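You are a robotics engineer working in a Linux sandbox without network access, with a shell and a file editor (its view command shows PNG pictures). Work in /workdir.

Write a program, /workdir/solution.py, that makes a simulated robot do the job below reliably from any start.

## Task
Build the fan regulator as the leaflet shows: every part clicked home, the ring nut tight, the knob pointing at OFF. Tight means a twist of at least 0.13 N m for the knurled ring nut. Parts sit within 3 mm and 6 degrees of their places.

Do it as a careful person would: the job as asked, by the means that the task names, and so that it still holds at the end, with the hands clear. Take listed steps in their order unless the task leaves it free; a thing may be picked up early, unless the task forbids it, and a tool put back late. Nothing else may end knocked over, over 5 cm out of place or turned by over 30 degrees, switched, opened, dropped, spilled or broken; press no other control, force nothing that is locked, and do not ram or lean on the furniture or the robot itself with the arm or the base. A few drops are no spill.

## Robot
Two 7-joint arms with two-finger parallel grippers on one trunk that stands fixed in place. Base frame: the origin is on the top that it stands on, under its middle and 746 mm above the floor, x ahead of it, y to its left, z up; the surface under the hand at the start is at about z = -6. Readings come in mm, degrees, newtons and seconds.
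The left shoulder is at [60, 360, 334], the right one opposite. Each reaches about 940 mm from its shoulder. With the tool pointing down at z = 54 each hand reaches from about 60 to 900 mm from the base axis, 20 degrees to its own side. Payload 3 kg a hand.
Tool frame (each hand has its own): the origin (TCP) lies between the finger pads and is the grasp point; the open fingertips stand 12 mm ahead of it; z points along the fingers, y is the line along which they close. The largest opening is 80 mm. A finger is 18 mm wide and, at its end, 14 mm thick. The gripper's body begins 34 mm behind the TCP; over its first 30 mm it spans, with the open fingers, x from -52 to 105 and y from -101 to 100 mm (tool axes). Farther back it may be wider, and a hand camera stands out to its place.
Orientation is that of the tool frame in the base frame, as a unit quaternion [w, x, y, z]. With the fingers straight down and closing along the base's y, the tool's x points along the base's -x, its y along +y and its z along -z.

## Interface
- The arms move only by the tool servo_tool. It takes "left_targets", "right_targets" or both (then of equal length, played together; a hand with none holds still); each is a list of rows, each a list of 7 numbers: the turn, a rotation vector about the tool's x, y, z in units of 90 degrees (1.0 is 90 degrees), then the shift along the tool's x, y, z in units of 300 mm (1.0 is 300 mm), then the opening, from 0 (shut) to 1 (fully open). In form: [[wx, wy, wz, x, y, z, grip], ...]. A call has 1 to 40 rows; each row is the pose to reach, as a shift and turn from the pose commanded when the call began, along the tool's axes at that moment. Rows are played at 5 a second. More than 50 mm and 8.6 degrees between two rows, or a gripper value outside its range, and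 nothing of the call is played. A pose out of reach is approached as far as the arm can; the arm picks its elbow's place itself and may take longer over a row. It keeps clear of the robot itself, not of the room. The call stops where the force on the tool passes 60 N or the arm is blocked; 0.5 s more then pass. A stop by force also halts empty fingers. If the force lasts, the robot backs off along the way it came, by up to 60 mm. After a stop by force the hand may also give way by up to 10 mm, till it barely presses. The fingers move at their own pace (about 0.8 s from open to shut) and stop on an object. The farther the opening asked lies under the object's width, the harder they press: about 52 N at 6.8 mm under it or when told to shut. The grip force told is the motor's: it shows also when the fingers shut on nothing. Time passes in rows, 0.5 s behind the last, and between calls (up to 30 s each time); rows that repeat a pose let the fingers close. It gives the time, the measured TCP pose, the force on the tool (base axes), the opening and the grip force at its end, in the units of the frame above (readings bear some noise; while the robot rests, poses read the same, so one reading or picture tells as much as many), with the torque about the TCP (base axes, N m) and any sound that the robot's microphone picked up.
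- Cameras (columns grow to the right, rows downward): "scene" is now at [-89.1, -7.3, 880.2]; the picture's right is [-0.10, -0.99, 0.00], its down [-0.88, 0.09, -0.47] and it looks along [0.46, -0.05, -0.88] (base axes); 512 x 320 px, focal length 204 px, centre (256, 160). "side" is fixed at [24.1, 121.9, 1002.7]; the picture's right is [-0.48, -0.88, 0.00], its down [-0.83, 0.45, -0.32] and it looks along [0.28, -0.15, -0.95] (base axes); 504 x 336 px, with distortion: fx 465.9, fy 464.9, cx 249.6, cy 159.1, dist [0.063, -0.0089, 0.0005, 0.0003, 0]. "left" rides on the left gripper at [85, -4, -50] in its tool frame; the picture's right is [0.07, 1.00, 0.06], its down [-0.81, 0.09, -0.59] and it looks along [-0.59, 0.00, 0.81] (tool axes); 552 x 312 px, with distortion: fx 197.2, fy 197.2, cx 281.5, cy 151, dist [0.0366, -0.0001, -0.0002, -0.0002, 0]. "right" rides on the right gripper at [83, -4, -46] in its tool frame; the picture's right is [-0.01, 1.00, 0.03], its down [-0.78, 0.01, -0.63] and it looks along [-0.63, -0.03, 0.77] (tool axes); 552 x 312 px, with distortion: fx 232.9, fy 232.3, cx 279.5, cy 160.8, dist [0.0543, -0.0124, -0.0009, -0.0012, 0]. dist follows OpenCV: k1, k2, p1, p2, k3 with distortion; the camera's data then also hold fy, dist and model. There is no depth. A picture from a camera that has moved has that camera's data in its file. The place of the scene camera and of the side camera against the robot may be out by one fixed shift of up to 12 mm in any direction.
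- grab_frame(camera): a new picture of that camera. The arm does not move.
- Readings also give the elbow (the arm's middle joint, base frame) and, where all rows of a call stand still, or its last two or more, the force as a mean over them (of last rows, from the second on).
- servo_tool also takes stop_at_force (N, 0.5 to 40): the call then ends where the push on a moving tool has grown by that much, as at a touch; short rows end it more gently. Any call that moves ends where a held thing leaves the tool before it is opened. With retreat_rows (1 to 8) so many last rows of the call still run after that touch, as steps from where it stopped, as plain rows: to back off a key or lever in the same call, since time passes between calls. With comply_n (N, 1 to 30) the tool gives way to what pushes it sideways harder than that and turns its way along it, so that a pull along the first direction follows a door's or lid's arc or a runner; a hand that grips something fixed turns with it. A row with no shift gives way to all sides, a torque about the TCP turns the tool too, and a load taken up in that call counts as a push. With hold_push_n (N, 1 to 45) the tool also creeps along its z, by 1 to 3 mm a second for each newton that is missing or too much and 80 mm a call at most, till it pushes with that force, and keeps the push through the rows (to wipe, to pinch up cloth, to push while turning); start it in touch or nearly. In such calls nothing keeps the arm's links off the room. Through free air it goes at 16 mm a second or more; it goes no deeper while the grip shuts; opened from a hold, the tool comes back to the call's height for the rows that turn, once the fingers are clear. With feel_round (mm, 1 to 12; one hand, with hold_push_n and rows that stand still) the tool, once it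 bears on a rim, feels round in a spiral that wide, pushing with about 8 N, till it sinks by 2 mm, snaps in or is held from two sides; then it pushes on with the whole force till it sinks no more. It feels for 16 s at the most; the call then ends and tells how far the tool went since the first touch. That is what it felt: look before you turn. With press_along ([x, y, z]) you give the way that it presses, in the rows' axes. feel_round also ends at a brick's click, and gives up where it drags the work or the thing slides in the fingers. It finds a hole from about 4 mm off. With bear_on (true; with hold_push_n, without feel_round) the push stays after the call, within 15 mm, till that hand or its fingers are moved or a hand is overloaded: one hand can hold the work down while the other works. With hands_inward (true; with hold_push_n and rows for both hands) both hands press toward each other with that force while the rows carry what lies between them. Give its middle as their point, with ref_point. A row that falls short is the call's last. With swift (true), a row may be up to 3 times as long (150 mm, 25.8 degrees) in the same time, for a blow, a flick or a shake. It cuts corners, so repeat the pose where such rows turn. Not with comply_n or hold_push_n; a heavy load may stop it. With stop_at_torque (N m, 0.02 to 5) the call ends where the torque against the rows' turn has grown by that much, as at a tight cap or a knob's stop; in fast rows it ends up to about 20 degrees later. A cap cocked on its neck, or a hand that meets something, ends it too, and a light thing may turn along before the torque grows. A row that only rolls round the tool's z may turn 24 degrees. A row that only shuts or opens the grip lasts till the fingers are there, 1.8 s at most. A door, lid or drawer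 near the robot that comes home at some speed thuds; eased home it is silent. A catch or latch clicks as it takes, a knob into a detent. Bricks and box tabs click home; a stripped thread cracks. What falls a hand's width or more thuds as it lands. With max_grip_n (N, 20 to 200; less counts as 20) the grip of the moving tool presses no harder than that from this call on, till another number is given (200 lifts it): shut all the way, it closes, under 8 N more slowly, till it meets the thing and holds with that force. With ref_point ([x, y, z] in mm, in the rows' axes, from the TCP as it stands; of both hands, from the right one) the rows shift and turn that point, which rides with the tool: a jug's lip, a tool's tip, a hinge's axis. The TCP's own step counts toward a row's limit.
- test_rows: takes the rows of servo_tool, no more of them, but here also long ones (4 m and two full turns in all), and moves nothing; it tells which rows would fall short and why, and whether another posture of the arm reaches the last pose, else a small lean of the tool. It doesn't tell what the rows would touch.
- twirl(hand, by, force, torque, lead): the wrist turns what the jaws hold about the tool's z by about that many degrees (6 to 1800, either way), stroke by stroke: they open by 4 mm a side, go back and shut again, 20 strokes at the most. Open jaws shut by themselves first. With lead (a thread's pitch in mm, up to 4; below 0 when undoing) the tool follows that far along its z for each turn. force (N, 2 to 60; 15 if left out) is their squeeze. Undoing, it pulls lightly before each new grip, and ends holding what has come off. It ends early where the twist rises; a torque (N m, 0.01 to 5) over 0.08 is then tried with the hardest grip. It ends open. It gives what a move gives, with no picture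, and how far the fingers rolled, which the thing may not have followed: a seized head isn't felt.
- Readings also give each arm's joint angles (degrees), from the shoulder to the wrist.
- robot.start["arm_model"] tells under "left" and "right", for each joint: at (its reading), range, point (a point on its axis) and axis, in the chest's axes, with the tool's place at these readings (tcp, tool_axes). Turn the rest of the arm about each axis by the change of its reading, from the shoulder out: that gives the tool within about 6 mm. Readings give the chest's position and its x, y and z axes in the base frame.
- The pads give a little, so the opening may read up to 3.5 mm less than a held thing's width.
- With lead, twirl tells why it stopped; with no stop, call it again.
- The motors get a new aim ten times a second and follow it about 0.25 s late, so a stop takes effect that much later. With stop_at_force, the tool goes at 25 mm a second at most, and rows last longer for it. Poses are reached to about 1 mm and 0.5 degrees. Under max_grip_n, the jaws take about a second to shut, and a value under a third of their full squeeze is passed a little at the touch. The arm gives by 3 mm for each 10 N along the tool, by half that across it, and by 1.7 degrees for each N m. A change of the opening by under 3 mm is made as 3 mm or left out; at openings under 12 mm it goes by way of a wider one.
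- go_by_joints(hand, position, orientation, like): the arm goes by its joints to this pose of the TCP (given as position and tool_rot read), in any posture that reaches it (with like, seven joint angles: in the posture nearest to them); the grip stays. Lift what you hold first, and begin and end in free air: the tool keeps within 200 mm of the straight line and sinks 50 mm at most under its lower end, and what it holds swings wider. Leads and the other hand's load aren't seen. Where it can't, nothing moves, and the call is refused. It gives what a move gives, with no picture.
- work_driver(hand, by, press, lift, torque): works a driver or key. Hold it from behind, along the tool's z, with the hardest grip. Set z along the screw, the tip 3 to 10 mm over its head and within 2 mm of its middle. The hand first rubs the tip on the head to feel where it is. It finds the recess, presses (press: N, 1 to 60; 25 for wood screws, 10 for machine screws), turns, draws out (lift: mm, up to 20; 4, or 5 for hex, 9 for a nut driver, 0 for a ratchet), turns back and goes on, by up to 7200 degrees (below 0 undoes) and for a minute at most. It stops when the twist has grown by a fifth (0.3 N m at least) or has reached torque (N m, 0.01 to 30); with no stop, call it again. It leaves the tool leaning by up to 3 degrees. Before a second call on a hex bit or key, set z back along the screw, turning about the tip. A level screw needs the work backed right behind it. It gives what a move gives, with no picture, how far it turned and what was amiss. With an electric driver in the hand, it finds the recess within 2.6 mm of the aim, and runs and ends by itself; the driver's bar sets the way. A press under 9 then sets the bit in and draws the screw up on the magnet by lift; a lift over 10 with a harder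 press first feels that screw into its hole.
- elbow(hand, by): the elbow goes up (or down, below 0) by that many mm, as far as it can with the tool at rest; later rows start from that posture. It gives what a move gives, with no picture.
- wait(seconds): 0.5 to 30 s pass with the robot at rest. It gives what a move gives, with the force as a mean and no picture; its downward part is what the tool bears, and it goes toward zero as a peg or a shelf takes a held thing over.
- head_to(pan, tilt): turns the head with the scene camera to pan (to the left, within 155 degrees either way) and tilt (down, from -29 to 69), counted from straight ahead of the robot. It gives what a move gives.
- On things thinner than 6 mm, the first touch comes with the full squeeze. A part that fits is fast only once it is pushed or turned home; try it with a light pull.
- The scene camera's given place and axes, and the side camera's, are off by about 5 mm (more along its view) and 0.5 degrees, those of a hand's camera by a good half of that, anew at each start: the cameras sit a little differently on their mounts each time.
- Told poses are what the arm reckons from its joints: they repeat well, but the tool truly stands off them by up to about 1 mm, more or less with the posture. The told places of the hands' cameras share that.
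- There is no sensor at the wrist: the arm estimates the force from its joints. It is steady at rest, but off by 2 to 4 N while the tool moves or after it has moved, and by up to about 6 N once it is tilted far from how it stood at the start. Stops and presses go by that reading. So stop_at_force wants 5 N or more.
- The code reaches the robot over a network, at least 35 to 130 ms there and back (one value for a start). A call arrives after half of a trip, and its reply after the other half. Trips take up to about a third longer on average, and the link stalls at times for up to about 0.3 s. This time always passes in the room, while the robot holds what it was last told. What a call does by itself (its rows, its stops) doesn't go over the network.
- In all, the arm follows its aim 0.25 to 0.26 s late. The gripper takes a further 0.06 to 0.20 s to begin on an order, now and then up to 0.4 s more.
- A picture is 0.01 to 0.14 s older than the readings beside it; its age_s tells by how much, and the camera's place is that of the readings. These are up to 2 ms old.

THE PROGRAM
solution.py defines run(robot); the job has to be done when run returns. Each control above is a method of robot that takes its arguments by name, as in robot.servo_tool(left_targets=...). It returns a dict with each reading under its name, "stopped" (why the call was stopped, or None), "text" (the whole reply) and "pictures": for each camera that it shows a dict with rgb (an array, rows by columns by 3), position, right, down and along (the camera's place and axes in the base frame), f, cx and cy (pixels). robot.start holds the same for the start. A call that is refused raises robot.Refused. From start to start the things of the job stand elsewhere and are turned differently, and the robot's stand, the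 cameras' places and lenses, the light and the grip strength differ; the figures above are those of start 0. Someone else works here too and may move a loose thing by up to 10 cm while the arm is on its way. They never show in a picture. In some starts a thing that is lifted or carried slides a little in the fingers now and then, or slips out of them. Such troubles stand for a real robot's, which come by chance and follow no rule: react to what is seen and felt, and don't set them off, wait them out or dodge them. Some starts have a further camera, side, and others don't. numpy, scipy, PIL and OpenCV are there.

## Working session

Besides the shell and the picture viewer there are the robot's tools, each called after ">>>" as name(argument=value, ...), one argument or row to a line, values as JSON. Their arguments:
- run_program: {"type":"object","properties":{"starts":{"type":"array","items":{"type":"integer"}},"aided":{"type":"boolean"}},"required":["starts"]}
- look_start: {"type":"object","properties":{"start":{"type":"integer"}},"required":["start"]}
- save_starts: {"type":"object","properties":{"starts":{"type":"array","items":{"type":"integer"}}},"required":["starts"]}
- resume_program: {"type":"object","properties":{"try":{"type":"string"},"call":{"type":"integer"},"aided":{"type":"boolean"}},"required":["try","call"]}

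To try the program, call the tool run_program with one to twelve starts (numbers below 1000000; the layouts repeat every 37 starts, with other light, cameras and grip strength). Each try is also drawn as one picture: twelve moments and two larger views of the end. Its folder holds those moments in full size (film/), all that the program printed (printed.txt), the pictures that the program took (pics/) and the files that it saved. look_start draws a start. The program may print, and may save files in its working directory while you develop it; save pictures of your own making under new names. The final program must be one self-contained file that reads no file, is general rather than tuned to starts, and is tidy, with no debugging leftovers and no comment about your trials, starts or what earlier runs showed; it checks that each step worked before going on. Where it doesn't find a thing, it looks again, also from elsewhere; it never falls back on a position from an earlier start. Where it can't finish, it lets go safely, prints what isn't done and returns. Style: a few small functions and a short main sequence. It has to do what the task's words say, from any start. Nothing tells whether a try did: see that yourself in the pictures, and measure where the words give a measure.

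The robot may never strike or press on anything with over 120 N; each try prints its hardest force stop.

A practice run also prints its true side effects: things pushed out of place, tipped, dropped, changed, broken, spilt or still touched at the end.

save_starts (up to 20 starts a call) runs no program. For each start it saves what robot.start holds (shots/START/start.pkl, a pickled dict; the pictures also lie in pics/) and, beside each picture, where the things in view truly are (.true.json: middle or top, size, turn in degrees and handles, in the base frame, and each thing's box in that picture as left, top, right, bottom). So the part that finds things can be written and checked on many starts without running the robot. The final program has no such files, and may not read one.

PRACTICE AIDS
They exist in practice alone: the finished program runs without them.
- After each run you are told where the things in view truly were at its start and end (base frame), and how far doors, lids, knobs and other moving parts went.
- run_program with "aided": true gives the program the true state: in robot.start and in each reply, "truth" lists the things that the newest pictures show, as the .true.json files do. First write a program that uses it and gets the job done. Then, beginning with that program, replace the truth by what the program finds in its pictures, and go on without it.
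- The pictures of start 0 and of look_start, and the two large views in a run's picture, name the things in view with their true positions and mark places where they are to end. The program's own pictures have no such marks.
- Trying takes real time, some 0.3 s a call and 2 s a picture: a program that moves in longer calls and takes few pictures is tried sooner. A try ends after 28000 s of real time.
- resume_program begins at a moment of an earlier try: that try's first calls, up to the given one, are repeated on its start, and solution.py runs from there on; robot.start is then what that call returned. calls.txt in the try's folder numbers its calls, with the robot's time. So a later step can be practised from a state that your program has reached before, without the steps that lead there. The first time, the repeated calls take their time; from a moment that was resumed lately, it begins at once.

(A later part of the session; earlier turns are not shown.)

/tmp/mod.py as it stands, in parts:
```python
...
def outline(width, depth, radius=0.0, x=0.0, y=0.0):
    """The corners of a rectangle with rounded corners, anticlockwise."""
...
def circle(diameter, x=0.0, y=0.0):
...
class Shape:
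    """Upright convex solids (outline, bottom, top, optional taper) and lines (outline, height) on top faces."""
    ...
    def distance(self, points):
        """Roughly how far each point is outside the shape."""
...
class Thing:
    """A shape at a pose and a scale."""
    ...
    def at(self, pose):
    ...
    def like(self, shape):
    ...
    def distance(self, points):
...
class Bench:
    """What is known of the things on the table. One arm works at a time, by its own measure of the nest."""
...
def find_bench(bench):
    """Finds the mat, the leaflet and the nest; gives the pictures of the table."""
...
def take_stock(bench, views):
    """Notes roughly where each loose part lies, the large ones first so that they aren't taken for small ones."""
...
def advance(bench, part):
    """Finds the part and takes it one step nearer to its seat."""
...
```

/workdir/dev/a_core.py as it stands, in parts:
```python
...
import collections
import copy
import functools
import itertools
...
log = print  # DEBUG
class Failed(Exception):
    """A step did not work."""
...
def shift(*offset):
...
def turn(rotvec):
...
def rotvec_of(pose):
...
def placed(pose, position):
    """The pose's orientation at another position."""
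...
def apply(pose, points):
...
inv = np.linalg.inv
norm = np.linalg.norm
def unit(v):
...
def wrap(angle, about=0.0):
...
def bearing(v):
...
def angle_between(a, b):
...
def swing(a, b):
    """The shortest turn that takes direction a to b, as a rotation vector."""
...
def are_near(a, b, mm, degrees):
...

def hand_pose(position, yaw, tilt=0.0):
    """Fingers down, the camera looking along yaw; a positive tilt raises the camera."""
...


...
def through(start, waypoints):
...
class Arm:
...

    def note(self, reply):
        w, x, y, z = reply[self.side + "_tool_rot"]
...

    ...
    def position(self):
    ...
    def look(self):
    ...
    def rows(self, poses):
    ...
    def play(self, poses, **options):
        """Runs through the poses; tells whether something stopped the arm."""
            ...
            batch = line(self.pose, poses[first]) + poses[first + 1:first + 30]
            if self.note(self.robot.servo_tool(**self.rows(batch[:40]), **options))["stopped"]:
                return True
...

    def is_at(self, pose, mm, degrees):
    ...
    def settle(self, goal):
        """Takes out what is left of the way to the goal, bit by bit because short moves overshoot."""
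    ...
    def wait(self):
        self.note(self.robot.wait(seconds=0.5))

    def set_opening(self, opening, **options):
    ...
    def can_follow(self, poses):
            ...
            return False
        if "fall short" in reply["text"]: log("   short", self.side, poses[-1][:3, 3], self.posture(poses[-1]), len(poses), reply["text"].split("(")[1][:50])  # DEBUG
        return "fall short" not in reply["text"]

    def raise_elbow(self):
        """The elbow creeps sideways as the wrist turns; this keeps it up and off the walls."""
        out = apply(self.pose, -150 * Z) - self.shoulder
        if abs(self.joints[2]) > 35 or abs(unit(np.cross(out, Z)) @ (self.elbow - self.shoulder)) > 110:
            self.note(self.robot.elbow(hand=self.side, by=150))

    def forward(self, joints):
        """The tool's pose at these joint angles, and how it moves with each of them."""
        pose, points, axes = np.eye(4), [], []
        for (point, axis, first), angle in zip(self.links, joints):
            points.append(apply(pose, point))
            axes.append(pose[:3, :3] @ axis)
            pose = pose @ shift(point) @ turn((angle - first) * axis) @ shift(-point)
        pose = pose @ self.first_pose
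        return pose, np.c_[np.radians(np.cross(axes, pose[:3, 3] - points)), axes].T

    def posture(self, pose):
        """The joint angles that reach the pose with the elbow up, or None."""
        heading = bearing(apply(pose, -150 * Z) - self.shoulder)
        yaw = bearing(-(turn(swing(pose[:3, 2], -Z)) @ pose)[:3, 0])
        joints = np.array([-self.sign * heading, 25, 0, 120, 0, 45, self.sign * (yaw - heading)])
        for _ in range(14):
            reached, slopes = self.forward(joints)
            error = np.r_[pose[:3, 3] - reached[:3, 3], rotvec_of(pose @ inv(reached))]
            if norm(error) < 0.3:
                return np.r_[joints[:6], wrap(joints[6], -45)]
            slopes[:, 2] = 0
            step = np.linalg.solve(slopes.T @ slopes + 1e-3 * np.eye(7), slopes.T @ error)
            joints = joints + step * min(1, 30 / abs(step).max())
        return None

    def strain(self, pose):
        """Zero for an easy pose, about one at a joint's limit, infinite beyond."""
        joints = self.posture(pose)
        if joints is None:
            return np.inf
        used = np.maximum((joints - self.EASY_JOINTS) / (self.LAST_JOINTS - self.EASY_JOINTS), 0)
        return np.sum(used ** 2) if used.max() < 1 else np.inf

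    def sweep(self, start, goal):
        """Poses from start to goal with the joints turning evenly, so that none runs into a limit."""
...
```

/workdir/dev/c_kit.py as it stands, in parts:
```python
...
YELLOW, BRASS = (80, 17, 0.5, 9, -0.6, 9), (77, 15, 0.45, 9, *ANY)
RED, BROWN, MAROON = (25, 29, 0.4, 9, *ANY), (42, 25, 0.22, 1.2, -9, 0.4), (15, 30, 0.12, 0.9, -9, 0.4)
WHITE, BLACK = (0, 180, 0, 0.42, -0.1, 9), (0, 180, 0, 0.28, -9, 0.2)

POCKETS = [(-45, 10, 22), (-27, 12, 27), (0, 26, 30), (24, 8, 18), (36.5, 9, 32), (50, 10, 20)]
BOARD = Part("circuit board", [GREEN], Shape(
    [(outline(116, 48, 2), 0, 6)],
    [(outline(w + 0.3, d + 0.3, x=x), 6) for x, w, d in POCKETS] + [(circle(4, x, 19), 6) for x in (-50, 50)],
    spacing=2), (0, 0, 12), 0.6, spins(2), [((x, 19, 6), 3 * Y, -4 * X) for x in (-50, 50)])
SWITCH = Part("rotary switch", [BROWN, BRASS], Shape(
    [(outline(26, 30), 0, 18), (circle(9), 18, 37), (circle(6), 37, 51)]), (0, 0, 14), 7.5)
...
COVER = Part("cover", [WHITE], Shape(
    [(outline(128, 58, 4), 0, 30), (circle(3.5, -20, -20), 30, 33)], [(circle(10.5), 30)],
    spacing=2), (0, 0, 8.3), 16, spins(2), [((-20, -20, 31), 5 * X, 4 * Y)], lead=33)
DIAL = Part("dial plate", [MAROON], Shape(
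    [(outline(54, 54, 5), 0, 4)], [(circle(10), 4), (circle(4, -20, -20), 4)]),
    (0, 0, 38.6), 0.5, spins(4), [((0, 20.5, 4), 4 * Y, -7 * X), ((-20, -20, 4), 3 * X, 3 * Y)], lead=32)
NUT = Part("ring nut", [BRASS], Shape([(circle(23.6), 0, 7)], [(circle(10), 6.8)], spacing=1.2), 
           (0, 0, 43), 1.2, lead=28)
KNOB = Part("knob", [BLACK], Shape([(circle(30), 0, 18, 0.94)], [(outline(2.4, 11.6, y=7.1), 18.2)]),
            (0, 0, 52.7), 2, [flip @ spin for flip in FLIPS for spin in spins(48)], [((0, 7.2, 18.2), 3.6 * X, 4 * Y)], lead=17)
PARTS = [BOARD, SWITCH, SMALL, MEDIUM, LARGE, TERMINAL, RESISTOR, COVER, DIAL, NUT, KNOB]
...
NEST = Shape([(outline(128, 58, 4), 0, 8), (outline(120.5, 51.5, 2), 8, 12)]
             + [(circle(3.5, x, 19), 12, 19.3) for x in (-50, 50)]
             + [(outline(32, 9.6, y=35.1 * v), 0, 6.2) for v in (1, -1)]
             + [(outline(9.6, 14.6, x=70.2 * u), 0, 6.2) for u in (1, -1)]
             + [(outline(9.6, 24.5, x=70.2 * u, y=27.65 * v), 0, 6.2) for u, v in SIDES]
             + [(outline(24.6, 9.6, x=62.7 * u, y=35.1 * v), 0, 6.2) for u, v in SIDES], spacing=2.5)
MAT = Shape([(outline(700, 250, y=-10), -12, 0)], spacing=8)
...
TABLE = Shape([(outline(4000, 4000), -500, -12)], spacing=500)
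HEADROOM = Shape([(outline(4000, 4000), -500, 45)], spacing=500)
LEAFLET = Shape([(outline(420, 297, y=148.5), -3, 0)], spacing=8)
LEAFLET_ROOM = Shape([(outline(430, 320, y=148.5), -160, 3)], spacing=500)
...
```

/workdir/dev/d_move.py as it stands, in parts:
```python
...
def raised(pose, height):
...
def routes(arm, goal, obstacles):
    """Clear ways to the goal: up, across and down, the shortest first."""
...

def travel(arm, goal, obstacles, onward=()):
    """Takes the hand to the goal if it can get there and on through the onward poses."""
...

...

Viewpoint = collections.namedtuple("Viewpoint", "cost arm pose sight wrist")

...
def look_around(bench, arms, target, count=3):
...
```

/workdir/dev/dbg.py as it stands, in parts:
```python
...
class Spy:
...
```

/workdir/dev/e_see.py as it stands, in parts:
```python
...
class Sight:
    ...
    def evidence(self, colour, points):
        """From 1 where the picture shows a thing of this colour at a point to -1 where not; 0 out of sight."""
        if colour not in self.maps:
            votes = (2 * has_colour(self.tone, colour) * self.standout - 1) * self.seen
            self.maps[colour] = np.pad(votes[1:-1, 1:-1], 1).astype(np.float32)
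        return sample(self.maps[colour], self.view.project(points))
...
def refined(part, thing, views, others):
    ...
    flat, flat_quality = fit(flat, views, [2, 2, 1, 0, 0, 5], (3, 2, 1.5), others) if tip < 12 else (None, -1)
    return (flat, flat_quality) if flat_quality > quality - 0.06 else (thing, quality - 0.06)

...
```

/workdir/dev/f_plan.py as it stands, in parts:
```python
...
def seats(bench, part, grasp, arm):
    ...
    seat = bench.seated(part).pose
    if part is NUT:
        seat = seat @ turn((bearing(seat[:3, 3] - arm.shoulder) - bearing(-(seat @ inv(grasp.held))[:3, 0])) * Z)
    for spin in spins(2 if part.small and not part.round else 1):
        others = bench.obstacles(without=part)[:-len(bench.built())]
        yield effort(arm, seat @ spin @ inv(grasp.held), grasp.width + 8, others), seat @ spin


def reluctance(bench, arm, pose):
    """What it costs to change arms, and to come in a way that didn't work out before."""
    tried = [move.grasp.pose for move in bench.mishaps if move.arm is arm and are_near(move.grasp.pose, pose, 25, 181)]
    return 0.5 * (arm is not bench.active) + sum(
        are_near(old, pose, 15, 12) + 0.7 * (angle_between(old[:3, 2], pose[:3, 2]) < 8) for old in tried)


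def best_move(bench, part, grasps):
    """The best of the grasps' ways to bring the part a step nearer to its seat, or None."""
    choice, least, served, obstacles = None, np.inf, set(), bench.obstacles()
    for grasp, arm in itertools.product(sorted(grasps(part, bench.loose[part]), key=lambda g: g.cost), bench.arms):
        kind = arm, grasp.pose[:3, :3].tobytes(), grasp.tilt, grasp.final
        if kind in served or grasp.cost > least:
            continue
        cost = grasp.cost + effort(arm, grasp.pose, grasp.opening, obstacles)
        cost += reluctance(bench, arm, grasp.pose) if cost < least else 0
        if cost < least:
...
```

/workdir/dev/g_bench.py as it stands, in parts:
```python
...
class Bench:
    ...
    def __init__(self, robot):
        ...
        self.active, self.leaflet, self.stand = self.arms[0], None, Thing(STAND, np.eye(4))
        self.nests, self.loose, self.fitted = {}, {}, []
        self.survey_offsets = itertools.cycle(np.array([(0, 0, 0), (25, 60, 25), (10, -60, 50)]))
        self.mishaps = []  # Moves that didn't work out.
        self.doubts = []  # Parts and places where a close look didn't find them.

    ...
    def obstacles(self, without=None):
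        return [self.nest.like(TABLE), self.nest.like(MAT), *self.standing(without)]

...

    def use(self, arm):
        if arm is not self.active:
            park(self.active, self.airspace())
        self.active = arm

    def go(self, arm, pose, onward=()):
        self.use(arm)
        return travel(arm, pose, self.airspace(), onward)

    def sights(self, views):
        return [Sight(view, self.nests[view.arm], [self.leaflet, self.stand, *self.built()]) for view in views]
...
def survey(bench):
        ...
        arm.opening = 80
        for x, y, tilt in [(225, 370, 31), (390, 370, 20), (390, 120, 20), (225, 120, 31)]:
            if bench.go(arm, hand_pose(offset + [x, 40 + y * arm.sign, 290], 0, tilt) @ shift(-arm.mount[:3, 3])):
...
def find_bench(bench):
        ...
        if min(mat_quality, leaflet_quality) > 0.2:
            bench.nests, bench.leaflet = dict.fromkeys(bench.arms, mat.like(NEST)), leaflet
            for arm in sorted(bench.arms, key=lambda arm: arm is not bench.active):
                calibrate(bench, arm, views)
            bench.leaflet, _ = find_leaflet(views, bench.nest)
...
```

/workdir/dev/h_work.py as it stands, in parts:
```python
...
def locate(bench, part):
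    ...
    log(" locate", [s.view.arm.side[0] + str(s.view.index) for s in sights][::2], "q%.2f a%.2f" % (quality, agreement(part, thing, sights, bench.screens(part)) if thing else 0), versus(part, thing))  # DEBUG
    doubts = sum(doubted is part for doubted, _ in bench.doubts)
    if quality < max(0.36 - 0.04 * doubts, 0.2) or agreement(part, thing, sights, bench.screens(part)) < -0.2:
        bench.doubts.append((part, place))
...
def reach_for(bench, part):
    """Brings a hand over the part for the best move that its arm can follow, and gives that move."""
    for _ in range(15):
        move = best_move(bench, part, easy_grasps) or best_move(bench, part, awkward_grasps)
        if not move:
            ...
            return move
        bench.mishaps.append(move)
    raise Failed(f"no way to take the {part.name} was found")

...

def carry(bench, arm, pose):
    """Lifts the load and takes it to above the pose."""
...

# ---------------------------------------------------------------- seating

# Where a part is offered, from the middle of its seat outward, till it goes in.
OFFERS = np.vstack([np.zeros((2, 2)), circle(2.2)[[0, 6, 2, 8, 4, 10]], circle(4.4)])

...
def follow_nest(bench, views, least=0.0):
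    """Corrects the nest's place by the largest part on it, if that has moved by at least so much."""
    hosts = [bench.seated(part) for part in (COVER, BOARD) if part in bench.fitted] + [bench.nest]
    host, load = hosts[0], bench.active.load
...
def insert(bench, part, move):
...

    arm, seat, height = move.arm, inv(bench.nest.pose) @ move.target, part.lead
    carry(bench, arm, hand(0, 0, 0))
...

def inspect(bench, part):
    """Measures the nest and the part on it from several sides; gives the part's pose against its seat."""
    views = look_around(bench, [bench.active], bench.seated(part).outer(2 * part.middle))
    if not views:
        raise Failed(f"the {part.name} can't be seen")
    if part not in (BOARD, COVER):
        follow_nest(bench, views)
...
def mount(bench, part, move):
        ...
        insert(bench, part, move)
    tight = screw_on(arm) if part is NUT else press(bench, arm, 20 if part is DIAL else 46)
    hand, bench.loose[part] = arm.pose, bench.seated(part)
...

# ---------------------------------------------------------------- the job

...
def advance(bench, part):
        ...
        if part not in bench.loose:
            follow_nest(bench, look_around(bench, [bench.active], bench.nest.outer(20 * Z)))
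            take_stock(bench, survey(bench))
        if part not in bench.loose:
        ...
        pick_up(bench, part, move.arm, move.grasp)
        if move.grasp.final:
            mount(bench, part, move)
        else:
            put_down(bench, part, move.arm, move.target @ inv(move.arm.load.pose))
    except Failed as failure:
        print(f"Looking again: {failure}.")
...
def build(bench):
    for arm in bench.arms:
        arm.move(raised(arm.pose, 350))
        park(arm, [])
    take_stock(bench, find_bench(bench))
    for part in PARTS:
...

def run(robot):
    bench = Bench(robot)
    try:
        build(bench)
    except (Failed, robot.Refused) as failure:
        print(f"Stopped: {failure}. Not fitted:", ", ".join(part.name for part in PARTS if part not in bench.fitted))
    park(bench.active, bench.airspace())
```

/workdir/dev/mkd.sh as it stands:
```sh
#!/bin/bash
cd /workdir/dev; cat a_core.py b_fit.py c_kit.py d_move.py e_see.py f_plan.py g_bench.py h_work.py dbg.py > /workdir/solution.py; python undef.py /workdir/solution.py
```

```bash
cd /workdir/dev; mkdir -p old/v23; cp [a-h]_*.py dbg.py old/v23/; cat > ed.py <<'E'
def sub(f,a,b,n=1):
    s=open(f).read(); assert s.count(a)==n,(f,a[:60],s.count(a)); open(f,'w').write(s.replace(a,b))
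def between(f,a,b,new):
    s=open(f).read(); assert s.count(a)==1,(f,a,s.count(a)); i=s.index(a); j=s.index(b,i+1) if b else len(s); open(f,'w').write(s[:i]+new+s[j:])
E
cat > e1.py <<'E'
from ed import *
sub('a_core.py','''def hand_pose(''','''def difference(a, b):
    """The shift and the turn from pose a to b, along the outer axes."""
    return np.r_[b[:3, 3] - a[:3, 3], rotvec_of(b @ inv(a))]


def hand_pose(''')
between('a_core.py','    def raise_elbow','    def strain','''    def raise_elbow(self):
        """The elbow drifts sideways as the wrist turns; this brings it up again."""
        out = apply(self.pose, -150 * Z) - self.shoulder
        if abs(unit(np.cross(out, Z)) @ (self.elbow - self.shoulder)) > 90:
            self.note(self.robot.elbow(hand=self.side, by=150))

    def forward(self, joints):
        """The tool's pose at these joint angles, how it moves with each of them, and the elbow's place."""
        pose, points, axes = np.eye(4), [], []
        for (point, axis, first), angle in zip(self.links, joints):
            points.append(apply(pose, point))
            axes.append(pose[:3, :3] @ axis)
            pose = pose @ shift(point) @ turn((angle - first) * axis) @ shift(-point)
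        pose = pose @ self.first_pose
        return pose, np.c_[np.radians(np.cross(axes, pose[:3, 3] - points)), axes].T, points[3]

    def step_toward(self, joints, pose, moving=1):
        """The least turn of the moving joints that takes the tool toward the pose, and how far off it was."""
        reached, slopes, _ = self.forward(joints)
        slopes, error = slopes * moving, difference(reached, pose)
        step = np.linalg.solve(slopes.T @ slopes + 1e-3 * np.eye(7), slopes.T @ error)
        return step * 30 / max(abs(step).max(), 30), norm(error)

    def postures_along(self, poses):
        """The joint angles that the arm will pick by itself as it runs through the poses."""
        joints = self.joints
        for pose in np.repeat(poses, 2, 0):
            joints = joints + self.step_toward(joints, pose)[0]
            yield joints

    def posture(self, pose):
        """The joint angles that reach the pose with the elbow up, or None."""
        heading = bearing(apply(pose, -150 * Z) - self.shoulder)
        yaw = bearing(-(turn(swing(pose[:3, 2], -Z)) @ pose)[:3, 0])
        joints = np.array([-self.sign * heading, 25, 0, 120, 0, 45, self.sign * (yaw - heading)])
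        for _ in range(14):
            step, error = self.step_toward(joints, pose, np.arange(7) != 2)
            if error < 0.3:
                return np.r_[joints[:6], wrap(joints[6], -45)]
            joints = joints + step
        return None

''')
sub('c_kit.py','''LEAFLET = Shape(''','''WALLS = Shape([(outline(400, 4000, x=x), 0, 2000) for x in (-920, 920)] + [(outline(4000, 400, y=610), 0, 2000)],
              spacing=500)
LEAFLET = Shape(''')
between('d_move.py','def travel(','Viewpoint =','''def suits_elbow(arm, path, walls):
    """Whether the elbow stays up and off the walls along the path."""
    postures = np.array(list(arm.postures_along(path)))
    elbows = np.array([arm.forward(joints)[2] for joints in postures[::2]])
    return (abs(postures[:, 2]).max() < max(abs(arm.joints[2]) + 20, 80)
            and all(wall.distance(elbows).min() > min(wall.distance(elbows[0]) - 5, 135) for wall in walls))


def travel(bench, arm, goal, onward=()):
    """Takes the hand to the goal if it can get there and on through the onward poses."""
    arm.raise_elbow()
    for path in itertools.islice(routes(arm, goal, bench.airspace()), 4):
        whole = path + through(goal, list(onward))
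        if not suits_elbow(arm, whole, bench.walls): log("   ELBOW", arm.side, arm.joints, goal[:3, 3], arm.posture(goal), list(arm.postures_along(whole))[-1].round())  # DEBUG
        if suits_elbow(arm, whole, bench.walls) and arm.can_follow(whole):
            if arm.play(path):
                log("   stopped", arm.reply["stopped"][:120], arm.position, arm.joints)  # DEBUG
                raise Failed("the arm was stopped on its way")
            if arm.is_at(goal, 15, 8) and not arm.is_at(goal, 1.5, 1):
                arm.wait()
                arm.settle(goal)
            if not arm.is_at(goal, 5, 3): log("   travel missed", arm.side, goal[:3, 3], arm.position, arm.joints, arm.reply["stopped"])  # DEBUG
            return arm.is_at(goal, 5, 3)
    return False


PARKED = [10, -2, 0, 48, 0, 134, 10]


def park(bench, arm):
    """Raises the arm high above everything, where it can untwist without swinging."""
    home = arm.forward(PARKED)[0]
    if not arm.is_at(home, 10, 3) and not travel(bench, arm, home):
        log("   PARK BY JOINTS", arm.side, arm.position, arm.joints)  # DEBUG
        arm.move(raised(arm.pose, 300))
    if abs(arm.joints - PARKED).max() > 20:
        before = arm.joints  # DEBUG
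        arm.note(arm.robot.go_by_joints(hand=arm.side, position=home[:3, 3].tolist(), orientation=[0, 0, 1, 0], like=PARKED))
        log("   untwist", arm.side, before.round(), "UNWIND ODD %s" % arm.joints if abs(arm.joints - PARKED).max() > 8 else "")  # DEBUG


''')
sub('g_bench.py','self.nests, self.loose, self.fitted = {}, {}, []','self.nests, self.loose, self.fitted, self.walls = {}, {}, [], []')
sub('g_bench.py','return [self.nest.like(TABLE), self.nest.like(MAT), *self.standing(without)]','return [self.nest.like(TABLE), self.nest.like(MAT), *self.walls, *self.standing(without)]')
between('g_bench.py','    def use(self','    def sights','''    def use(self, arm):
        if arm is not self.active or abs(arm.joints[2]) > 60:
            park(self, self.active)
        self.active = arm

    def go(self, arm, pose, onward=()):
        self.use(arm)
        return travel(self, arm, pose, onward)

''')
sub('g_bench.py','[(225, 370, 31), (390, 370, 20), (390, 120, 20), (225, 120, 31)]','[(390, 370, 20), (280, 370, 50), (245, 120, 42), (390, 120, 20)]')
sub('g_bench.py','''dict.fromkeys(bench.arms, mat.like(NEST)), leaflet
''','''dict.fromkeys(bench.arms, mat.like(NEST)), leaflet
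            bench.walls = [Thing(WALLS, mat.pose)]
''')
sub('e_see.py','''        """From 1 where the picture shows a thing of this colour at a point to -1 where not; 0 out of sight."""
        if colour not in self.maps:
            votes = (2 * has_colour(self.tone, colour) * self.standout - 1) * self.seen
''','''        """From 1 where the picture shows a thing of this colour at a point to -1 where not; 0 where it can't tell."""
        if colour not in self.maps:
            votes = (2 * has_colour(self.tone, colour) * self.standout - 1) * self.seen
            if colour is BRASS:
                votes[(votes < 0) & has_colour(self.tone, GLARE) & (self.standout > 0.9)] = 0
''')
sub('c_kit.py','''WHITE, BLACK = (0, 180, 0, 0.42, -0.1, 9), (0, 180, 0, 0.28, -9, 0.2)
''','''WHITE, BLACK, GLARE = (0, 180, 0, 0.42, -0.1, 9), (0, 180, 0, 0.28, -9, 0.2), (0, 180, 0, 0.8, 0.35, 9)
''')
between('f_plan.py','def reluctance','def best_move','''def reluctance(bench, arm, pose):
    """What it costs to change arms, and to come in a way that didn't work out before."""
    if any(move.arm is arm and are_near(move.grasp.pose, pose, 2, 4) for move in bench.out_of_reach):
        return np.inf
    tried = [move.grasp.pose for move in bench.mishaps + bench.out_of_reach
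             if move.arm is arm and are_near(move.grasp.pose, pose, 25, 181)]
    return 0.5 * (arm is not bench.active) + sum(
        are_near(old, pose, 15, 12) + 0.7 * (angle_between(old[:3, 2], pose[:3, 2]) < 8) for old in tried)


''')
sub('g_bench.py','''        self.mishaps = []  # Moves that didn't work out.
''','''        self.mishaps, self.out_of_reach = [], []  # Moves that didn't work out, and that an arm couldn't follow.
''')
sub('h_work.py','''    for _ in range(15):
        move = best_move''','''    bench.out_of_reach.clear()
    for _ in range(25):
        move = best_move''')
sub('h_work.py','''        bench.mishaps.append(move)
    raise''','''        bench.out_of_reach.append(move)
    raise''')
sub('h_work.py','''    doubts = sum(doubted is part for doubted, _ in bench.doubts)
    if quality < max(0.36 - 0.04 * doubts, 0.2) or agreement''','''    least = max(0.36 - 0.04 * sum(doubted is part for doubted, _ in bench.doubts), 0.2)
    least += np.clip(bench.nest.like(MAT).distance(place) - 90, 0, 30) / 120
    if quality < least or agreement''')
between('h_work.py','def carry(','# ---------------------------------------------------------------- seating','''def carry(bench, arm, poses):
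    """Lifts the load and takes it to above the first of the hand's poses that it can reach; gives that pose."""
    rise(bench, arm)
    for pose in itertools.islice(poses, 12):
        if bench.go(arm, bench.above(arm, pose), [pose]):
            return pose
    raise Failed("the part can't be carried there")


def put_down(bench, part, arm, poses):
    """Sets the held part down with the hand at one of these poses, or as near it as the part lets it come."""
    pose = carry(bench, arm, poses)
    lower(arm, pose, 14)
    bench.loose[part] = arm.load.at(arm.pose @ arm.load.pose)
    if norm(arm.position - pose[:3, 3]) > 1 or arm.width < 3: log("  put down", arm.position - pose[:3, 3], arm.force, arm.width)  # DEBUG
    let_go(bench, arm)


def stage(bench, part, move):
    """Sets the held part down in the open, turned as the move has it."""
    targets = itertools.chain([move.target], (pose for _, pose in set_downs(bench, part, move.grasp, move.arm)))
    put_down(bench, part, move.arm, (target @ inv(move.arm.load.pose) for target in targets))


def recover(bench, part, move):
    """Empties the hand after a mishap: the part goes back where it lay, or else down where it is."""
    arm = bench.active
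    try:
        if arm.load and arm.width > 3 and not bench.clicked and not arm.is_at(move.grasp.pose, 5, 181):
            put_down(bench, part, arm, [move.grasp.pose])
    except Failed:
        arm.move(shift((bench.floor(arm.position) - arm.position[2]) * Z) @ arm.pose, 8, stop_at_force=8)
    if arm.load:
        let_go(bench, arm)
    rise(bench, arm)


''')
sub('h_work.py','OFFERS = np.vstack([np.zeros((2, 2)), circle(2.2)[[0, 6, 2, 8, 4, 10]], circle(4.4)])','OFFERS = np.vstack([np.zeros((2, 2)), circle(2.2)[[0, 6, 2, 8, 4, 10]], np.zeros(2), circle(4.4)])')
between('h_work.py','    arm, seat, height = move.arm','def inspect','''    arm, seat, height, rim = move.arm, inv(bench.nest.pose) @ move.target, part.lead, 3.8
    carry(bench, arm, [hand(0, 0, 0)])
    check_grip(arm, move.grasp)
    view = arm.look()
    follow_load(arm, part, view)
    follow_nest(bench, [view], least=1.5)
    for x, y in OFFERS:
        lower(arm, hand(x, y, height), 4)
        arm.move(hand(x, y, -8), 2.5, stop_at_force=6)
        check_grip(arm, move.grasp)
        height = arm.position[2] - hand(0, 0, 0)[2, 3]
        log("  touch", (inv(bench.nest.pose) @ arm.pose @ arm.load.pose - seat)[:3, 3].round(1), arm.force, *bench.sounds, arm.look().index, versus(part, bench.seated(part)))  # DEBUG
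        if bench.clicked or height < (13 if part is NUT else rim - 1.5):
            return
        arm.move(shift(3 * Z) @ arm.pose)
        rim, height = np.clip(height, rim, 5), height + 2.5
    raise Failed(f"the {part.name} does not go into its seat")


def press(arm, force):
    """Pushes down till something clicks or the force is reached, then eases off."""
    clicks = arm.sounds.count("snap")
    trace = []  # DEBUG
    for _ in range(14):
        if arm.sounds.count("snap") > clicks or arm.force[2] > force or arm.move(shift(-2.5 * Z) @ arm.pose, 1.5):
            break
        trace.append("%.1f/%.0f" % (arm.position[2], arm.force[2]))  # DEBUG
    for _ in range(4):
        if arm.force[2] > 7:
            arm.move(shift(0.3 * (arm.force[2] - 3) * Z) @ arm.pose, 2)
    log("  press", *trace[:1], *trace[-2:], *arm.sounds or ["NO CLICK"])  # DEBUG


def press_with_fingertips(bench, part):
    """Presses on the part's top: on the switch by its shaft, on the board and the cover from beside the switch."""
    arm, top = bench.active, bench.seated(part).outer(part.shape.high[2] * Z if part is SWITCH else 2 * part.middle)
    arm.opening = 0 if part.small else 34
    log("  FINGERTIPS", part.name)  # DEBUG
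    poses = [hand_pose(top, bearing(bench.nest.pose[:3, 0]) + yaw) for yaw in (0, 180)]
    pose = carry(bench, arm, sorted(poses, key=arm.strain))
    lower(arm, shift(20 * Z) @ pose, 3)
    arm.move(pose, 2.5, stop_at_force=6)
    press(arm, 52)
    rise(bench, arm)


def press_all(bench):
    """Presses on each fitted part that can still be reached."""
    hidden = {COVER: set(PARTS[:PARTS.index(COVER)]) - {SWITCH}, DIAL: {COVER}, NUT: {NUT}, KNOB: {SWITCH}}
    for part in bench.fitted:
        if not any(part in hidden.get(other, ()) for other in bench.fitted):
            press_with_fingertips(bench, part)


def screw_on(bench, arm):
    """Turns the nut down its thread till it has withstood about twice the twist asked for, twice in a row."""
    axis, lead, stops = arm.position.copy(), 1.5 * arm.load.scale, 0
    lowest = (bench.seated(NUT).pose @ inv(arm.load.pose))[2, 3] + 0.8
    for _ in range(16):
        arm.raise_elbow()
        reply = arm.note(arm.robot.twirl(hand=arm.side, by=450, force=30, torque=0.25, lead=lead))
        log("  twirl", reply.get("fingers rolled"), (reply["stopped"] or "")[-30:], arm.position - axis, arm.force, arm.joints[2], *arm.sounds, arm.look().index, brief(tru(NUT)))  # DEBUG
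        stops = stops + 1 if "torque asked for" in (reply["stopped"] or "") else 0
        if stops > 1 and reply["fingers rolled"] < 90:
            return True
        axis[2] = max(axis[2] - lead * reply.get("fingers rolled", 0) / 360, lowest)
        arm.set_opening(NUT.size[0] + 10)
        arm.settle(hand_pose(axis, bearing(-arm.pose[:3, 0])))
    return False


''')
between('h_work.py','    tight = screw_on(arm)','# ---------------------------------------------------------------- the job','''    if part is NUT:
        fast = screw_on(bench, arm)
    else:
        press(arm, 0 if bench.clicked else 20 if part is DIAL else 46)
        fast = bench.clicked or part is DIAL
    bench.loose[part] = bench.seated(part)
    let_go(bench, arm)
    views, quality = inspect(bench, part)
    seated = quality > 0.3 and sits_right(bench, part) or bench.clicked and part not in (DIAL, NUT, KNOB)
    if seated and not fast and part is not NUT:
        press_with_fingertips(bench, part)
        fast = "snap" in bench.sounds
    if seated and fast:
        del bench.loose[part]
        bench.fitted.append(part)
        if part in (BOARD, COVER):
            follow_nest(bench, views)
        if "pop" in bench.sounds:
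            press_all(bench)
    log("  FITTED" if part in bench.fitted else "  NOT FITTED", "seated" if seated else "UNSEATED")  # DEBUG


''')
sub('h_work.py','''            follow_nest(bench, look_around(bench, [bench.active], bench.nest.outer(20 * Z)))
''','''            follow_nest(bench, look_around(bench, [bench.active], bench.nest.outer(20 * Z + 22 * (COVER in bench.fitted) * Z)))
''')
sub('h_work.py','''    hosts = [bench.seated(part) for part in (COVER''','''    if not views:
        return
    hosts = [bench.seated(part) for part in (COVER''')
sub('h_work.py','''        arm.move(raised(arm.pose, 350))
        park(arm, [])
''','''        arm.move(placed(arm.pose, np.clip(arm.position, [0, -900, 300], [540, 900, 900])))
        park(bench, arm)
''')
sub('h_work.py','''    park(bench.active, bench.airspace())''','''    park(bench, bench.active)''')
E
python e1.py && ./mkd.sh; cat smoke.py
```

```text
unused stage
unused __getattr__
unused os
unused stage
"""kinematic stand-in for the robot, to catch coding errors"""
import sys,os,copy
sys.path.insert(0,'/workdir/dev')
from util import *
import tru as TR
from scipy.spatial.transform import Rotation as Ro
K=module('a_core.py')
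class Fake:
    class Refused(Exception): pass
    def __init__(s,n):
        s.start=TR.start(n); s.start['truth']=list(TR.truth(n).values()); s.r=dict(s.start)
        s.a={k:K.Arm(s,k) for k in ('left','right')}
    def set(s,side,P,w=None):
        s.a[side].pose=P; x,y,z,ww=Ro.from_matrix(P[:3,:3]).as_quat(); s.r=dict(s.r)
        s.r[side+'_position']=P[:3,3].round(2).tolist(); s.r[side+'_tool_rot']=[ww,x,y,z]; q=s.a[side].posture(P)
        if q is not None: s.r[side+'_joint angles']=q.tolist()
        if w is not None: s.r[side+'_width']=w
        return s.r
    def servo_tool(s,**kw):
        side='left' if 'left_targets' in kw else 'right'; rows=np.array(kw[side+'_targets']); P0=s.a[side].pose; last=P0
        assert 1<=len(rows)<=40
        for r in rows:
            P=P0@K.shift(r[3:6]*300)@K.turn(r[:3]*90); d=np.linalg.inv(last)@P; last=P
            assert np.linalg.norm(d[:3,3])<50 and np.linalg.norm(K.rotvec_of(d))<8.6,(d,)
        s.r['t']+=len(rows)*.2+.5
        return s.set(side,P,rows[-1,6]*80)
    def test_rows(s,**kw): return dict(text='every row is in reach')
    def grab_frame(s,camera):
        p=dict(s.start['pictures'][camera]); C=s.a[camera].pose@s.a[camera].mount
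        p.update(position=C[:3,3],right=C[:3,0],down=C[:3,1],along=C[:3,2]); return dict(pictures={camera:p},truth=s.start['truth'])
    def __getattr__(s,n): return lambda **kw: s.r
if __name__=='__main__':
    n=int(sys.argv[1]); os.makedirs(f'/tmp/smoke_start{n}',exist_ok=True); os.chdir(f'/tmp/smoke_start{n}')
    m={}; exec(compile(open('/workdir/solution.py').read(),'/workdir/solution.py','exec'),m); m['fit']=lambda th,*a,**k:(th,0.9); m['run'](Fake(n)); os.system('tail -n %s log.txt'%(sys.argv[2:] or [8])[0])
```

```bash
cd /workdir/dev; cat > e2.py <<'E'
from ed import *
sub('h_work.py','''        if move.grasp.final:
            mount(bench, part, move)
        else:
            put_down(bench, part, move.arm, move.target @ inv(move.arm.load.pose))
''','''        (mount if move.grasp.final else stage)(bench, part, move)
''')
sub('e_see.py','''    return (flat, flat_quality) if flat_quality > quality - 0.06 else''','''    return (flat, flat_quality) if flat_quality > quality - (0.15 if tip < 6.5 else 0.06) else''')
# every control goes through one place, where a refusal becomes a failed step
sub('a_core.py','''    def note(self, reply):''','''    def call(self, control, **arguments):
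        try:
            return self.note(getattr(self.robot, control)(**arguments))
        except self.robot.Refused as refusal:
            raise Failed(f"the robot refused a call ({refusal})") from refusal

    def note(self, reply):''')
sub('a_core.py','self.note(self.robot.servo_tool(**self.rows(batch[:40]), **options))','self.call("servo_tool", **self.rows(batch[:40]), **options)')
sub('a_core.py','self.note(self.robot.wait(seconds=0.5))','self.call("wait", seconds=0.5)')
sub('a_core.py','self.note(self.robot.elbow(hand=self.side, by=150))','self.call("elbow", hand=self.side, by=150)')
sub('d_move.py','arm.note(arm.robot.go_by_joints(hand=arm.side, position=home[:3, 3].tolist(), orientation=[0, 0, 1, 0], like=PARKED))','arm.call("go_by_joints", hand=arm.side, position=home[:3, 3].tolist(), orientation=[0, 0, 1, 0], like=PARKED)')
sub('h_work.py','arm.note(arm.robot.twirl(hand=arm.side, by=450, force=30, torque=0.25, lead=lead))','arm.call("twirl", hand=arm.side, by=450, force=30, torque=0.25, lead=lead)')
between('h_work.py','def run(robot)',None,'''def run(robot):
    bench = Bench(robot)
    try:
        build(bench)
    except Failed as failure:
        print(f"Stopped: {failure}. Not fitted:", ", ".join(part.name for part in PARTS if part not in bench.fitted))
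    with contextlib.suppress(Failed):
        park(bench, bench.active)
''')
sub('a_core.py','import copy\n','import contextlib\nimport copy\n')
sub('a_core.py','reply["text"].split("(")[1][:50]','reply["text"].split("(")[1][:70]')
sub('smoke.py','K.Arm(s,k)','K.Arm(s,k,[])')
E
python e2.py && ./mkd.sh; export OMP_NUM_THREADS=1; timeout 500 python smoke.py 6 30 | cut -c1-200; python n1.py | grep 023
```

```text
unused __getattr__
unused os
023_start2 [ 250. -262.   11.] [(0.48, [264.0, 150.0], 1.0), (0.27, [249.0, -261.0], 1.0), (0.25, [204.0, -444.0], 0.15), (0.23, [219.0, -483.0], 0.07), (0.21, [252.0, 567.0], 0.18), (0.19, [225.0, 558.0], 0.21)]
023_start5 [ 243. -227.    9.] [(0.46, [459.0, 288.0], 1.0), (0.4, [330.0, 582.0], 0.04), (0.29, [138.0, -564.0], 0.04), (0.28, [243.0, -228.0], 1.0), (0.16, [156.0, -453.0], 0.34)]
023_start14 [ 251. -243.    9.] [(0.47, [318.0, 369.0], 1.0), (0.28, [291.0, 588.0], 0.15), (0.28, [228.0, 618.0], 0.09), (0.26, [252.0, -243.0], 1.0), (0.26, [216.0, -396.0], 0.3), (0.18, [330.0, 678.0], 0.02)]
```

```bash
cd /workdir/dev; grep -v stock /tmp/smoke_start6/log.txt | cut -c1-160 | head -20; cat > only_nut.py <<'E'
def build(bench):
    for arm in bench.arms:
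        arm.move(placed(arm.pose, np.clip(arm.position, [0, -900, 300], [540, 900, 900])))
        park(bench, arm)
    take_stock(bench, find_bench(bench))
    TAG[0]='ring nut'
    advance(bench,NUT)
mount=lambda *a: log('FINAL GRASP')
E
./mkd.sh; cat only_nut.py >> ../solution.py
```

```text
mat q0.90 [ 528. -261.    0.] leaflet q0.90 [ 790.12 -396.65  160.42] [[557.0, 176.0, 127.0], -91.0, 0, [-6.0, 260.0]]
calibrated left 10 q0.90 [ 528. -261.    0.] 0.96 [0. 0. 0.] [[309.0, 181.0, 15.0], -89.0, 0, [6.0, 24.0]]
   ELBOW left [53.28 50.52  0.   88.24 -0.31 21.25 -6.4 ] [432.72 294.43 771.74] [ 10.    -2.01   0.    48.01  -0.   133.99  10.  ] [ 30.  -2. -18.  48.  -1. 13
   ELBOW left [53.28 50.52  0.   88.24 -0.31 21.25 -6.4 ] [432.72 294.43 771.74] [ 10.    -2.01   0.    48.01  -0.   133.99  10.  ] [ 30.  -2. -19.  48.  -1. 13
   ELBOW left [53.28 50.52  0.   88.24 -0.31 21.25 -6.4 ] [432.72 294.43 771.74] [ 10.    -2.01   0.    48.01  -0.   133.99  10.  ] [ 30.  -2. -19.  48.  -1. 13
   ELBOW left [53.28 50.52  0.   88.24 -0.31 21.25 -6.4 ] [432.72 294.43 771.74] [ 10.    -2.01   0.    48.01  -0.   133.99  10.  ] [ 29.  -2. -18.  48.  -1. 13
   PARK BY JOINTS left [ 517.53 -253.32   72.36] [53.28 50.52  0.   88.24 -0.31 21.25 -6.4 ]
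   untwist left [53. 31.  0. 86. -0. 43. -7.] UNWIND ODD [53.3  30.52  0.   86.33 -0.17 43.16 -6.54]
calibrated right 10 q0.90 [ 528. -261.    0.] 0.96 [0. 0. 0.] [[309.0, 181.0, 15.0], -89.0, 0, [6.0, 24.0]]
circuit board t100 call 75
  host 3 q0.90/0.90 [0. 0.] [-0.]
   ELBOW left [53.3  30.52  0.   86.33 -0.17 43.16 -6.54] [299.38 217.4  220.6 ] [ 21.09 -11.54   0.   149.24  14.05  82.57  14.18] [ 36. -12. -15. 149.  12.  8
   ELBOW left [53.3  30.52  0.   86.33 -0.17 43.16 -6.54] [299.38 217.4  220.6 ] [ 21.09 -11.54   0.   149.24  14.05  82.57  14.18] [ 36. -12. -15. 149.  12.  8
   ELBOW left [53.3  30.52  0.   86.33 -0.17 43.16 -6.54] [299.38 217.4  220.6 ] [ 21.09 -11.54   0.   149.24  14.05  82.57  14.18] [ 36. -12. -15. 149.  12.  8
   ELBOW left [53.3  30.52  0.   86.33 -0.17 43.16 -6.54] [299.38 217.4  220.6 ] [ 21.09 -11.54   0.   149.24  14.05  82.57  14.18] [ 35. -12. -14. 149.  12.  8
   ELBOW left [53.3  30.52  0.   86.33 -0.17 43.16 -6.54] [477.6  217.4  238.47] [ 16.68  -0.26   0.   130.99   6.04  68.62  13.55] [ 35.  -0. -18. 131.   6.  6
   ELBOW left [53.3  30.52  0.   86.33 -0.17 43.16 -6.54] [477.6  217.4  238.47] [ 16.68  -0.26   0.   130.99   6.04  68.62  13.55] [ 35.  -0. -18. 131.   6.  6
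   ELBOW left [53.3  30.52  0.   86.33 -0.17 43.16 -6.54] [477.6  217.4  238.47] [ 16.68  -0.26   0.   130.99   6.04  68.62  13.55] [ 35.  -0. -18. 131.   6.  6
   ELBOW left [53.3  30.52  0.   86.33 -0.17 43.16 -6.54] [477.6  217.4  238.47] [ 16.68  -0.26   0.   130.99   6.04  68.62  13.55] [ 33.  -0. -16. 131.   6.  6
 FAILED the circuit board is not in sight t72 call 99
unused __getattr__
unused os
```

>>> run_program(
  starts=[4,8,16,18],
  aided=true,
)

```text
start 4: the program ran to its end; ended at 242 s after 139 calls; force stops 0; side effects: none; picture: runs/026_start4/film.png
truly, at the start (base frame, mm): dial plate middle [330.0, -228.0, 18.0], turned 159.0 degrees; circuit board middle [411.0, 231.0, 19.0], turned 98.0 degrees; rotary switch middle [272.0, 229.0, 17.0], turned 121.0 degrees; large capacitor middle [379.0, 344.0, 11.0], turned -56.0 degrees; medium capacitor middle [325.0, 236.0, 10.0], turned -47.0 degrees; small capacitor middle [275.0, 63.0, 9.0], turned -19.0 degrees; ceramic resistor middle [164.0, -118.0, -2.0], turned -11.0 degrees; terminal block middle [187.0, 114.0, -2.0], turned 141.0 degrees; regulator cover middle [355.0, -124.0, 21.0], turned 66.0 degrees; knurled ring nut middle [177.0, -321.0, -3.0], turned 21.0 degrees; regulator knob middle [182.0, 3.0, 2.0], turned -88.0 degrees; fan regulator leaflet middle [567.0, -41.0, 126.0], turned -98.0 degrees; regulator base middle [333.0, 40.0, 14.0], turned -101.0 degrees; regulator kit board middle [324.0, 42.0, 5.0], turned -101.0 degrees
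truly, at the end (base frame, mm): dial plate middle [330.0, -228.0, 18.0], turned 159.0 degrees; circuit board middle [411.0, 231.0, 19.0], turned 98.0 degrees; rotary switch middle [272.0, 229.0, 17.0], turned 121.0 degrees; large capacitor middle [379.0, 344.0, 11.0], turned -56.0 degrees; medium capacitor middle [325.0, 236.0, 10.0], turned -47.0 degrees; small capacitor middle [275.0, 63.0, 9.0], turned -19.0 degrees; ceramic resistor middle [164.0, -118.0, -2.0], turned -11.0 degrees; terminal block middle [187.0, 114.0, -2.0], turned 141.0 degrees; regulator cover middle [355.0, -124.0, 21.0], turned 66.0 degrees; knurled ring nut middle [244.0, -152.0, 8.0], turned -156.0 degrees; regulator knob middle [182.0, 3.0, 2.0], turned -88.0 degrees

start 8: the program ran to its end; ended at 171 s after 97 calls; force stops 0; side effects: none; picture: runs/026_start8/film.png
truly, at the start (base frame, mm): dial plate middle [316.0, -251.0, 16.0], turned -165.0 degrees; circuit board middle [409.0, 209.0, 17.0], turned 108.0 degrees; rotary switch middle [261.0, 28.0, 15.0], turned 114.0 degrees; large capacitor middle [256.0, 98.0, 8.0], turned 105.0 degrees; medium capacitor middle [361.0, 103.0, 7.0], turned -163.0 degrees; small capacitor middle [252.0, -249.0, 6.0], turned 41.0 degrees; ceramic resistor middle [188.0, 92.0, -5.0], turned -85.0 degrees; terminal block middle [451.0, 140.0, 7.0], turned 4.0 degrees; regulator cover middle [338.0, -134.0, 19.0], turned -165.0 degrees; knurled ring nut middle [107.0, -251.0, -6.0], turned -89.0 degrees; regulator knob middle [151.0, -17.0, -1.0], turned 71.0 degrees; fan regulator leaflet middle [573.0, -46.0, 123.0], turned -106.0 degrees; regulator base middle [328.0, 22.0, 12.0], turned -102.0 degrees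; regulator kit board middle [319.0, 24.0, 2.0], turned -102.0 degrees
truly, at the end (base frame, mm): dial plate middle [316.0, -251.0, 16.0], turned -165.0 degrees; circuit board middle [409.0, 209.0, 17.0], turned 108.0 degrees; rotary switch middle [261.0, 28.0, 15.0], turned 114.0 degrees; large capacitor middle [256.0, 98.0, 8.0], turned 105.0 degrees; medium capacitor middle [361.0, 103.0, 7.0], turned -163.0 degrees; small capacitor middle [252.0, -249.0, 6.0], turned 41.0 degrees; ceramic resistor middle [188.0, 92.0, -5.0], turned -85.0 degrees; terminal block middle [451.0, 140.0, 7.0], turned 4.0 degrees; regulator cover middle [338.0, -134.0, 19.0], turned -165.0 degrees; knurled ring nut middle [107.0, -251.0, -6.0], turned -89.0 degrees; regulator knob middle [151.0, -17.0, -1.0], turned 71.0 degrees
Looking again: no way to take the ring nut was found.

start 16: the program ran to its end; ended at 197 s after 108 calls; force stops 0; side effects: none; picture: runs/026_start16/film.png
truly, at the start (base frame, mm): dial plate middle [342.0, -216.0, 21.0], turned 169.0 degrees; circuit board middle [414.0, 256.0, 22.0], turned -117.0 degrees; rotary switch middle [183.0, 87.0, 9.0], turned -56.0 degrees; large capacitor middle [272.0, 116.0, 14.0], turned -177.0 degrees; medium capacitor middle [397.0, 169.0, 13.0], turned -90.0 degrees; small capacitor middle [324.0, 172.0, 12.0], turned -135.0 degrees; ceramic resistor middle [295.0, -330.0, 1.0], turned -50.0 degrees; terminal block middle [144.0, -121.0, 1.0], turned -54.0 degrees; regulator cover middle [317.0, -106.0, 24.0], turned 86.0 degrees; knurled ring nut middle [151.0, -260.0, 0.0], turned 36.0 degrees; regulator knob middle [251.0, -52.0, 16.0], turned -80.0 degrees; fan regulator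 leaflet middle [595.0, 57.0, 129.0], turned -101.0 degrees; regulator base middle [340.0, 62.0, 17.0], turned -99.0 degrees; yellow link plug middle [165.0, -410.0, 2.0], turned 37.0 degrees
truly, at the end (base frame, mm): dial plate middle [342.0, -216.0, 21.0], turned 169.0 degrees; circuit board middle [414.0, 256.0, 22.0], turned -117.0 degrees; rotary switch middle [183.0, 87.0, 9.0], turned -56.0 degrees; large capacitor middle [272.0, 116.0, 14.0], turned -177.0 degrees; medium capacitor middle [397.0, 169.0, 13.0], turned -90.0 degrees; small capacitor middle [324.0, 172.0, 12.0], turned -135.0 degrees; ceramic resistor middle [295.0, -330.0, 1.0], turned -50.0 degrees; terminal block middle [144.0, -121.0, 1.0], turned -54.0 degrees; regulator cover middle [317.0, -106.0, 24.0], turned 86.0 degrees; knurled ring nut middle [151.0, -260.0, 0.0], turned 36.0 degrees; regulator knob middle [251.0, -52.0, 16.0], turned -80.0 degrees
Looking again: no way to take the ring nut was found.

start 18: the program ran to its end; ended at 219 s after 112 calls; force stops 0; side effects: fr nut is still touched; picture: runs/026_start18/film.png
truly, at the start (base frame, mm): dial plate middle [372.0, -157.0, 22.0], turned 165.0 degrees; circuit board middle [458.0, 314.0, 23.0], turned 89.0 degrees; rotary switch middle [397.0, 345.0, 21.0], turned -51.0 degrees; large capacitor middle [513.0, 368.0, 14.0], turned 147.0 degrees; medium capacitor middle [338.0, 163.0, 13.0], turned 75.0 degrees; small capacitor middle [461.0, 80.0, 12.0], turned -108.0 degrees; ceramic resistor middle [228.0, -71.0, 13.0], turned -3.0 degrees; terminal block middle [306.0, 184.0, 13.0], turned -137.0 degrees; regulator cover middle [368.0, -19.0, 25.0], turned 79.0 degrees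; knurled ring nut middle [162.0, -205.0, 1.0], turned 96.0 degrees; regulator knob middle [222.0, -26.0, 17.0], turned 42.0 degrees; fan regulator leaflet middle [618.0, 58.0, 130.0], turned -100.0 degrees; regulator base middle [380.0, 122.0, 18.0], turned -102.0 degrees; regulator kit board middle [371.0, 124.0, 8.0], turned -102.0 degrees; yellow link lead middle [413.0, 611.0, -1.0]
truly, at the end (base frame, mm): dial plate middle [372.0, -157.0, 22.0], turned 165.0 degrees; circuit board middle [458.0, 314.0, 23.0], turned 89.0 degrees; rotary switch middle [397.0, 345.0, 21.0], turned -51.0 degrees; large capacitor middle [513.0, 368.0, 14.0], turned 147.0 degrees; medium capacitor middle [338.0, 163.0, 13.0], turned 75.0 degrees; small capacitor middle [461.0, 80.0, 12.0], turned -108.0 degrees; ceramic resistor middle [228.0, -71.0, 13.0], turned -3.0 degrees; terminal block middle [306.0, 184.0, 13.0], turned -137.0 degrees; regulator cover middle [368.0, -19.0, 25.0], turned 79.0 degrees; knurled ring nut middle [433.0, 294.0, 761.0], turned 178.0 degrees; regulator knob middle [222.0, -26.0, 17.0], turned 42.0 degrees
```

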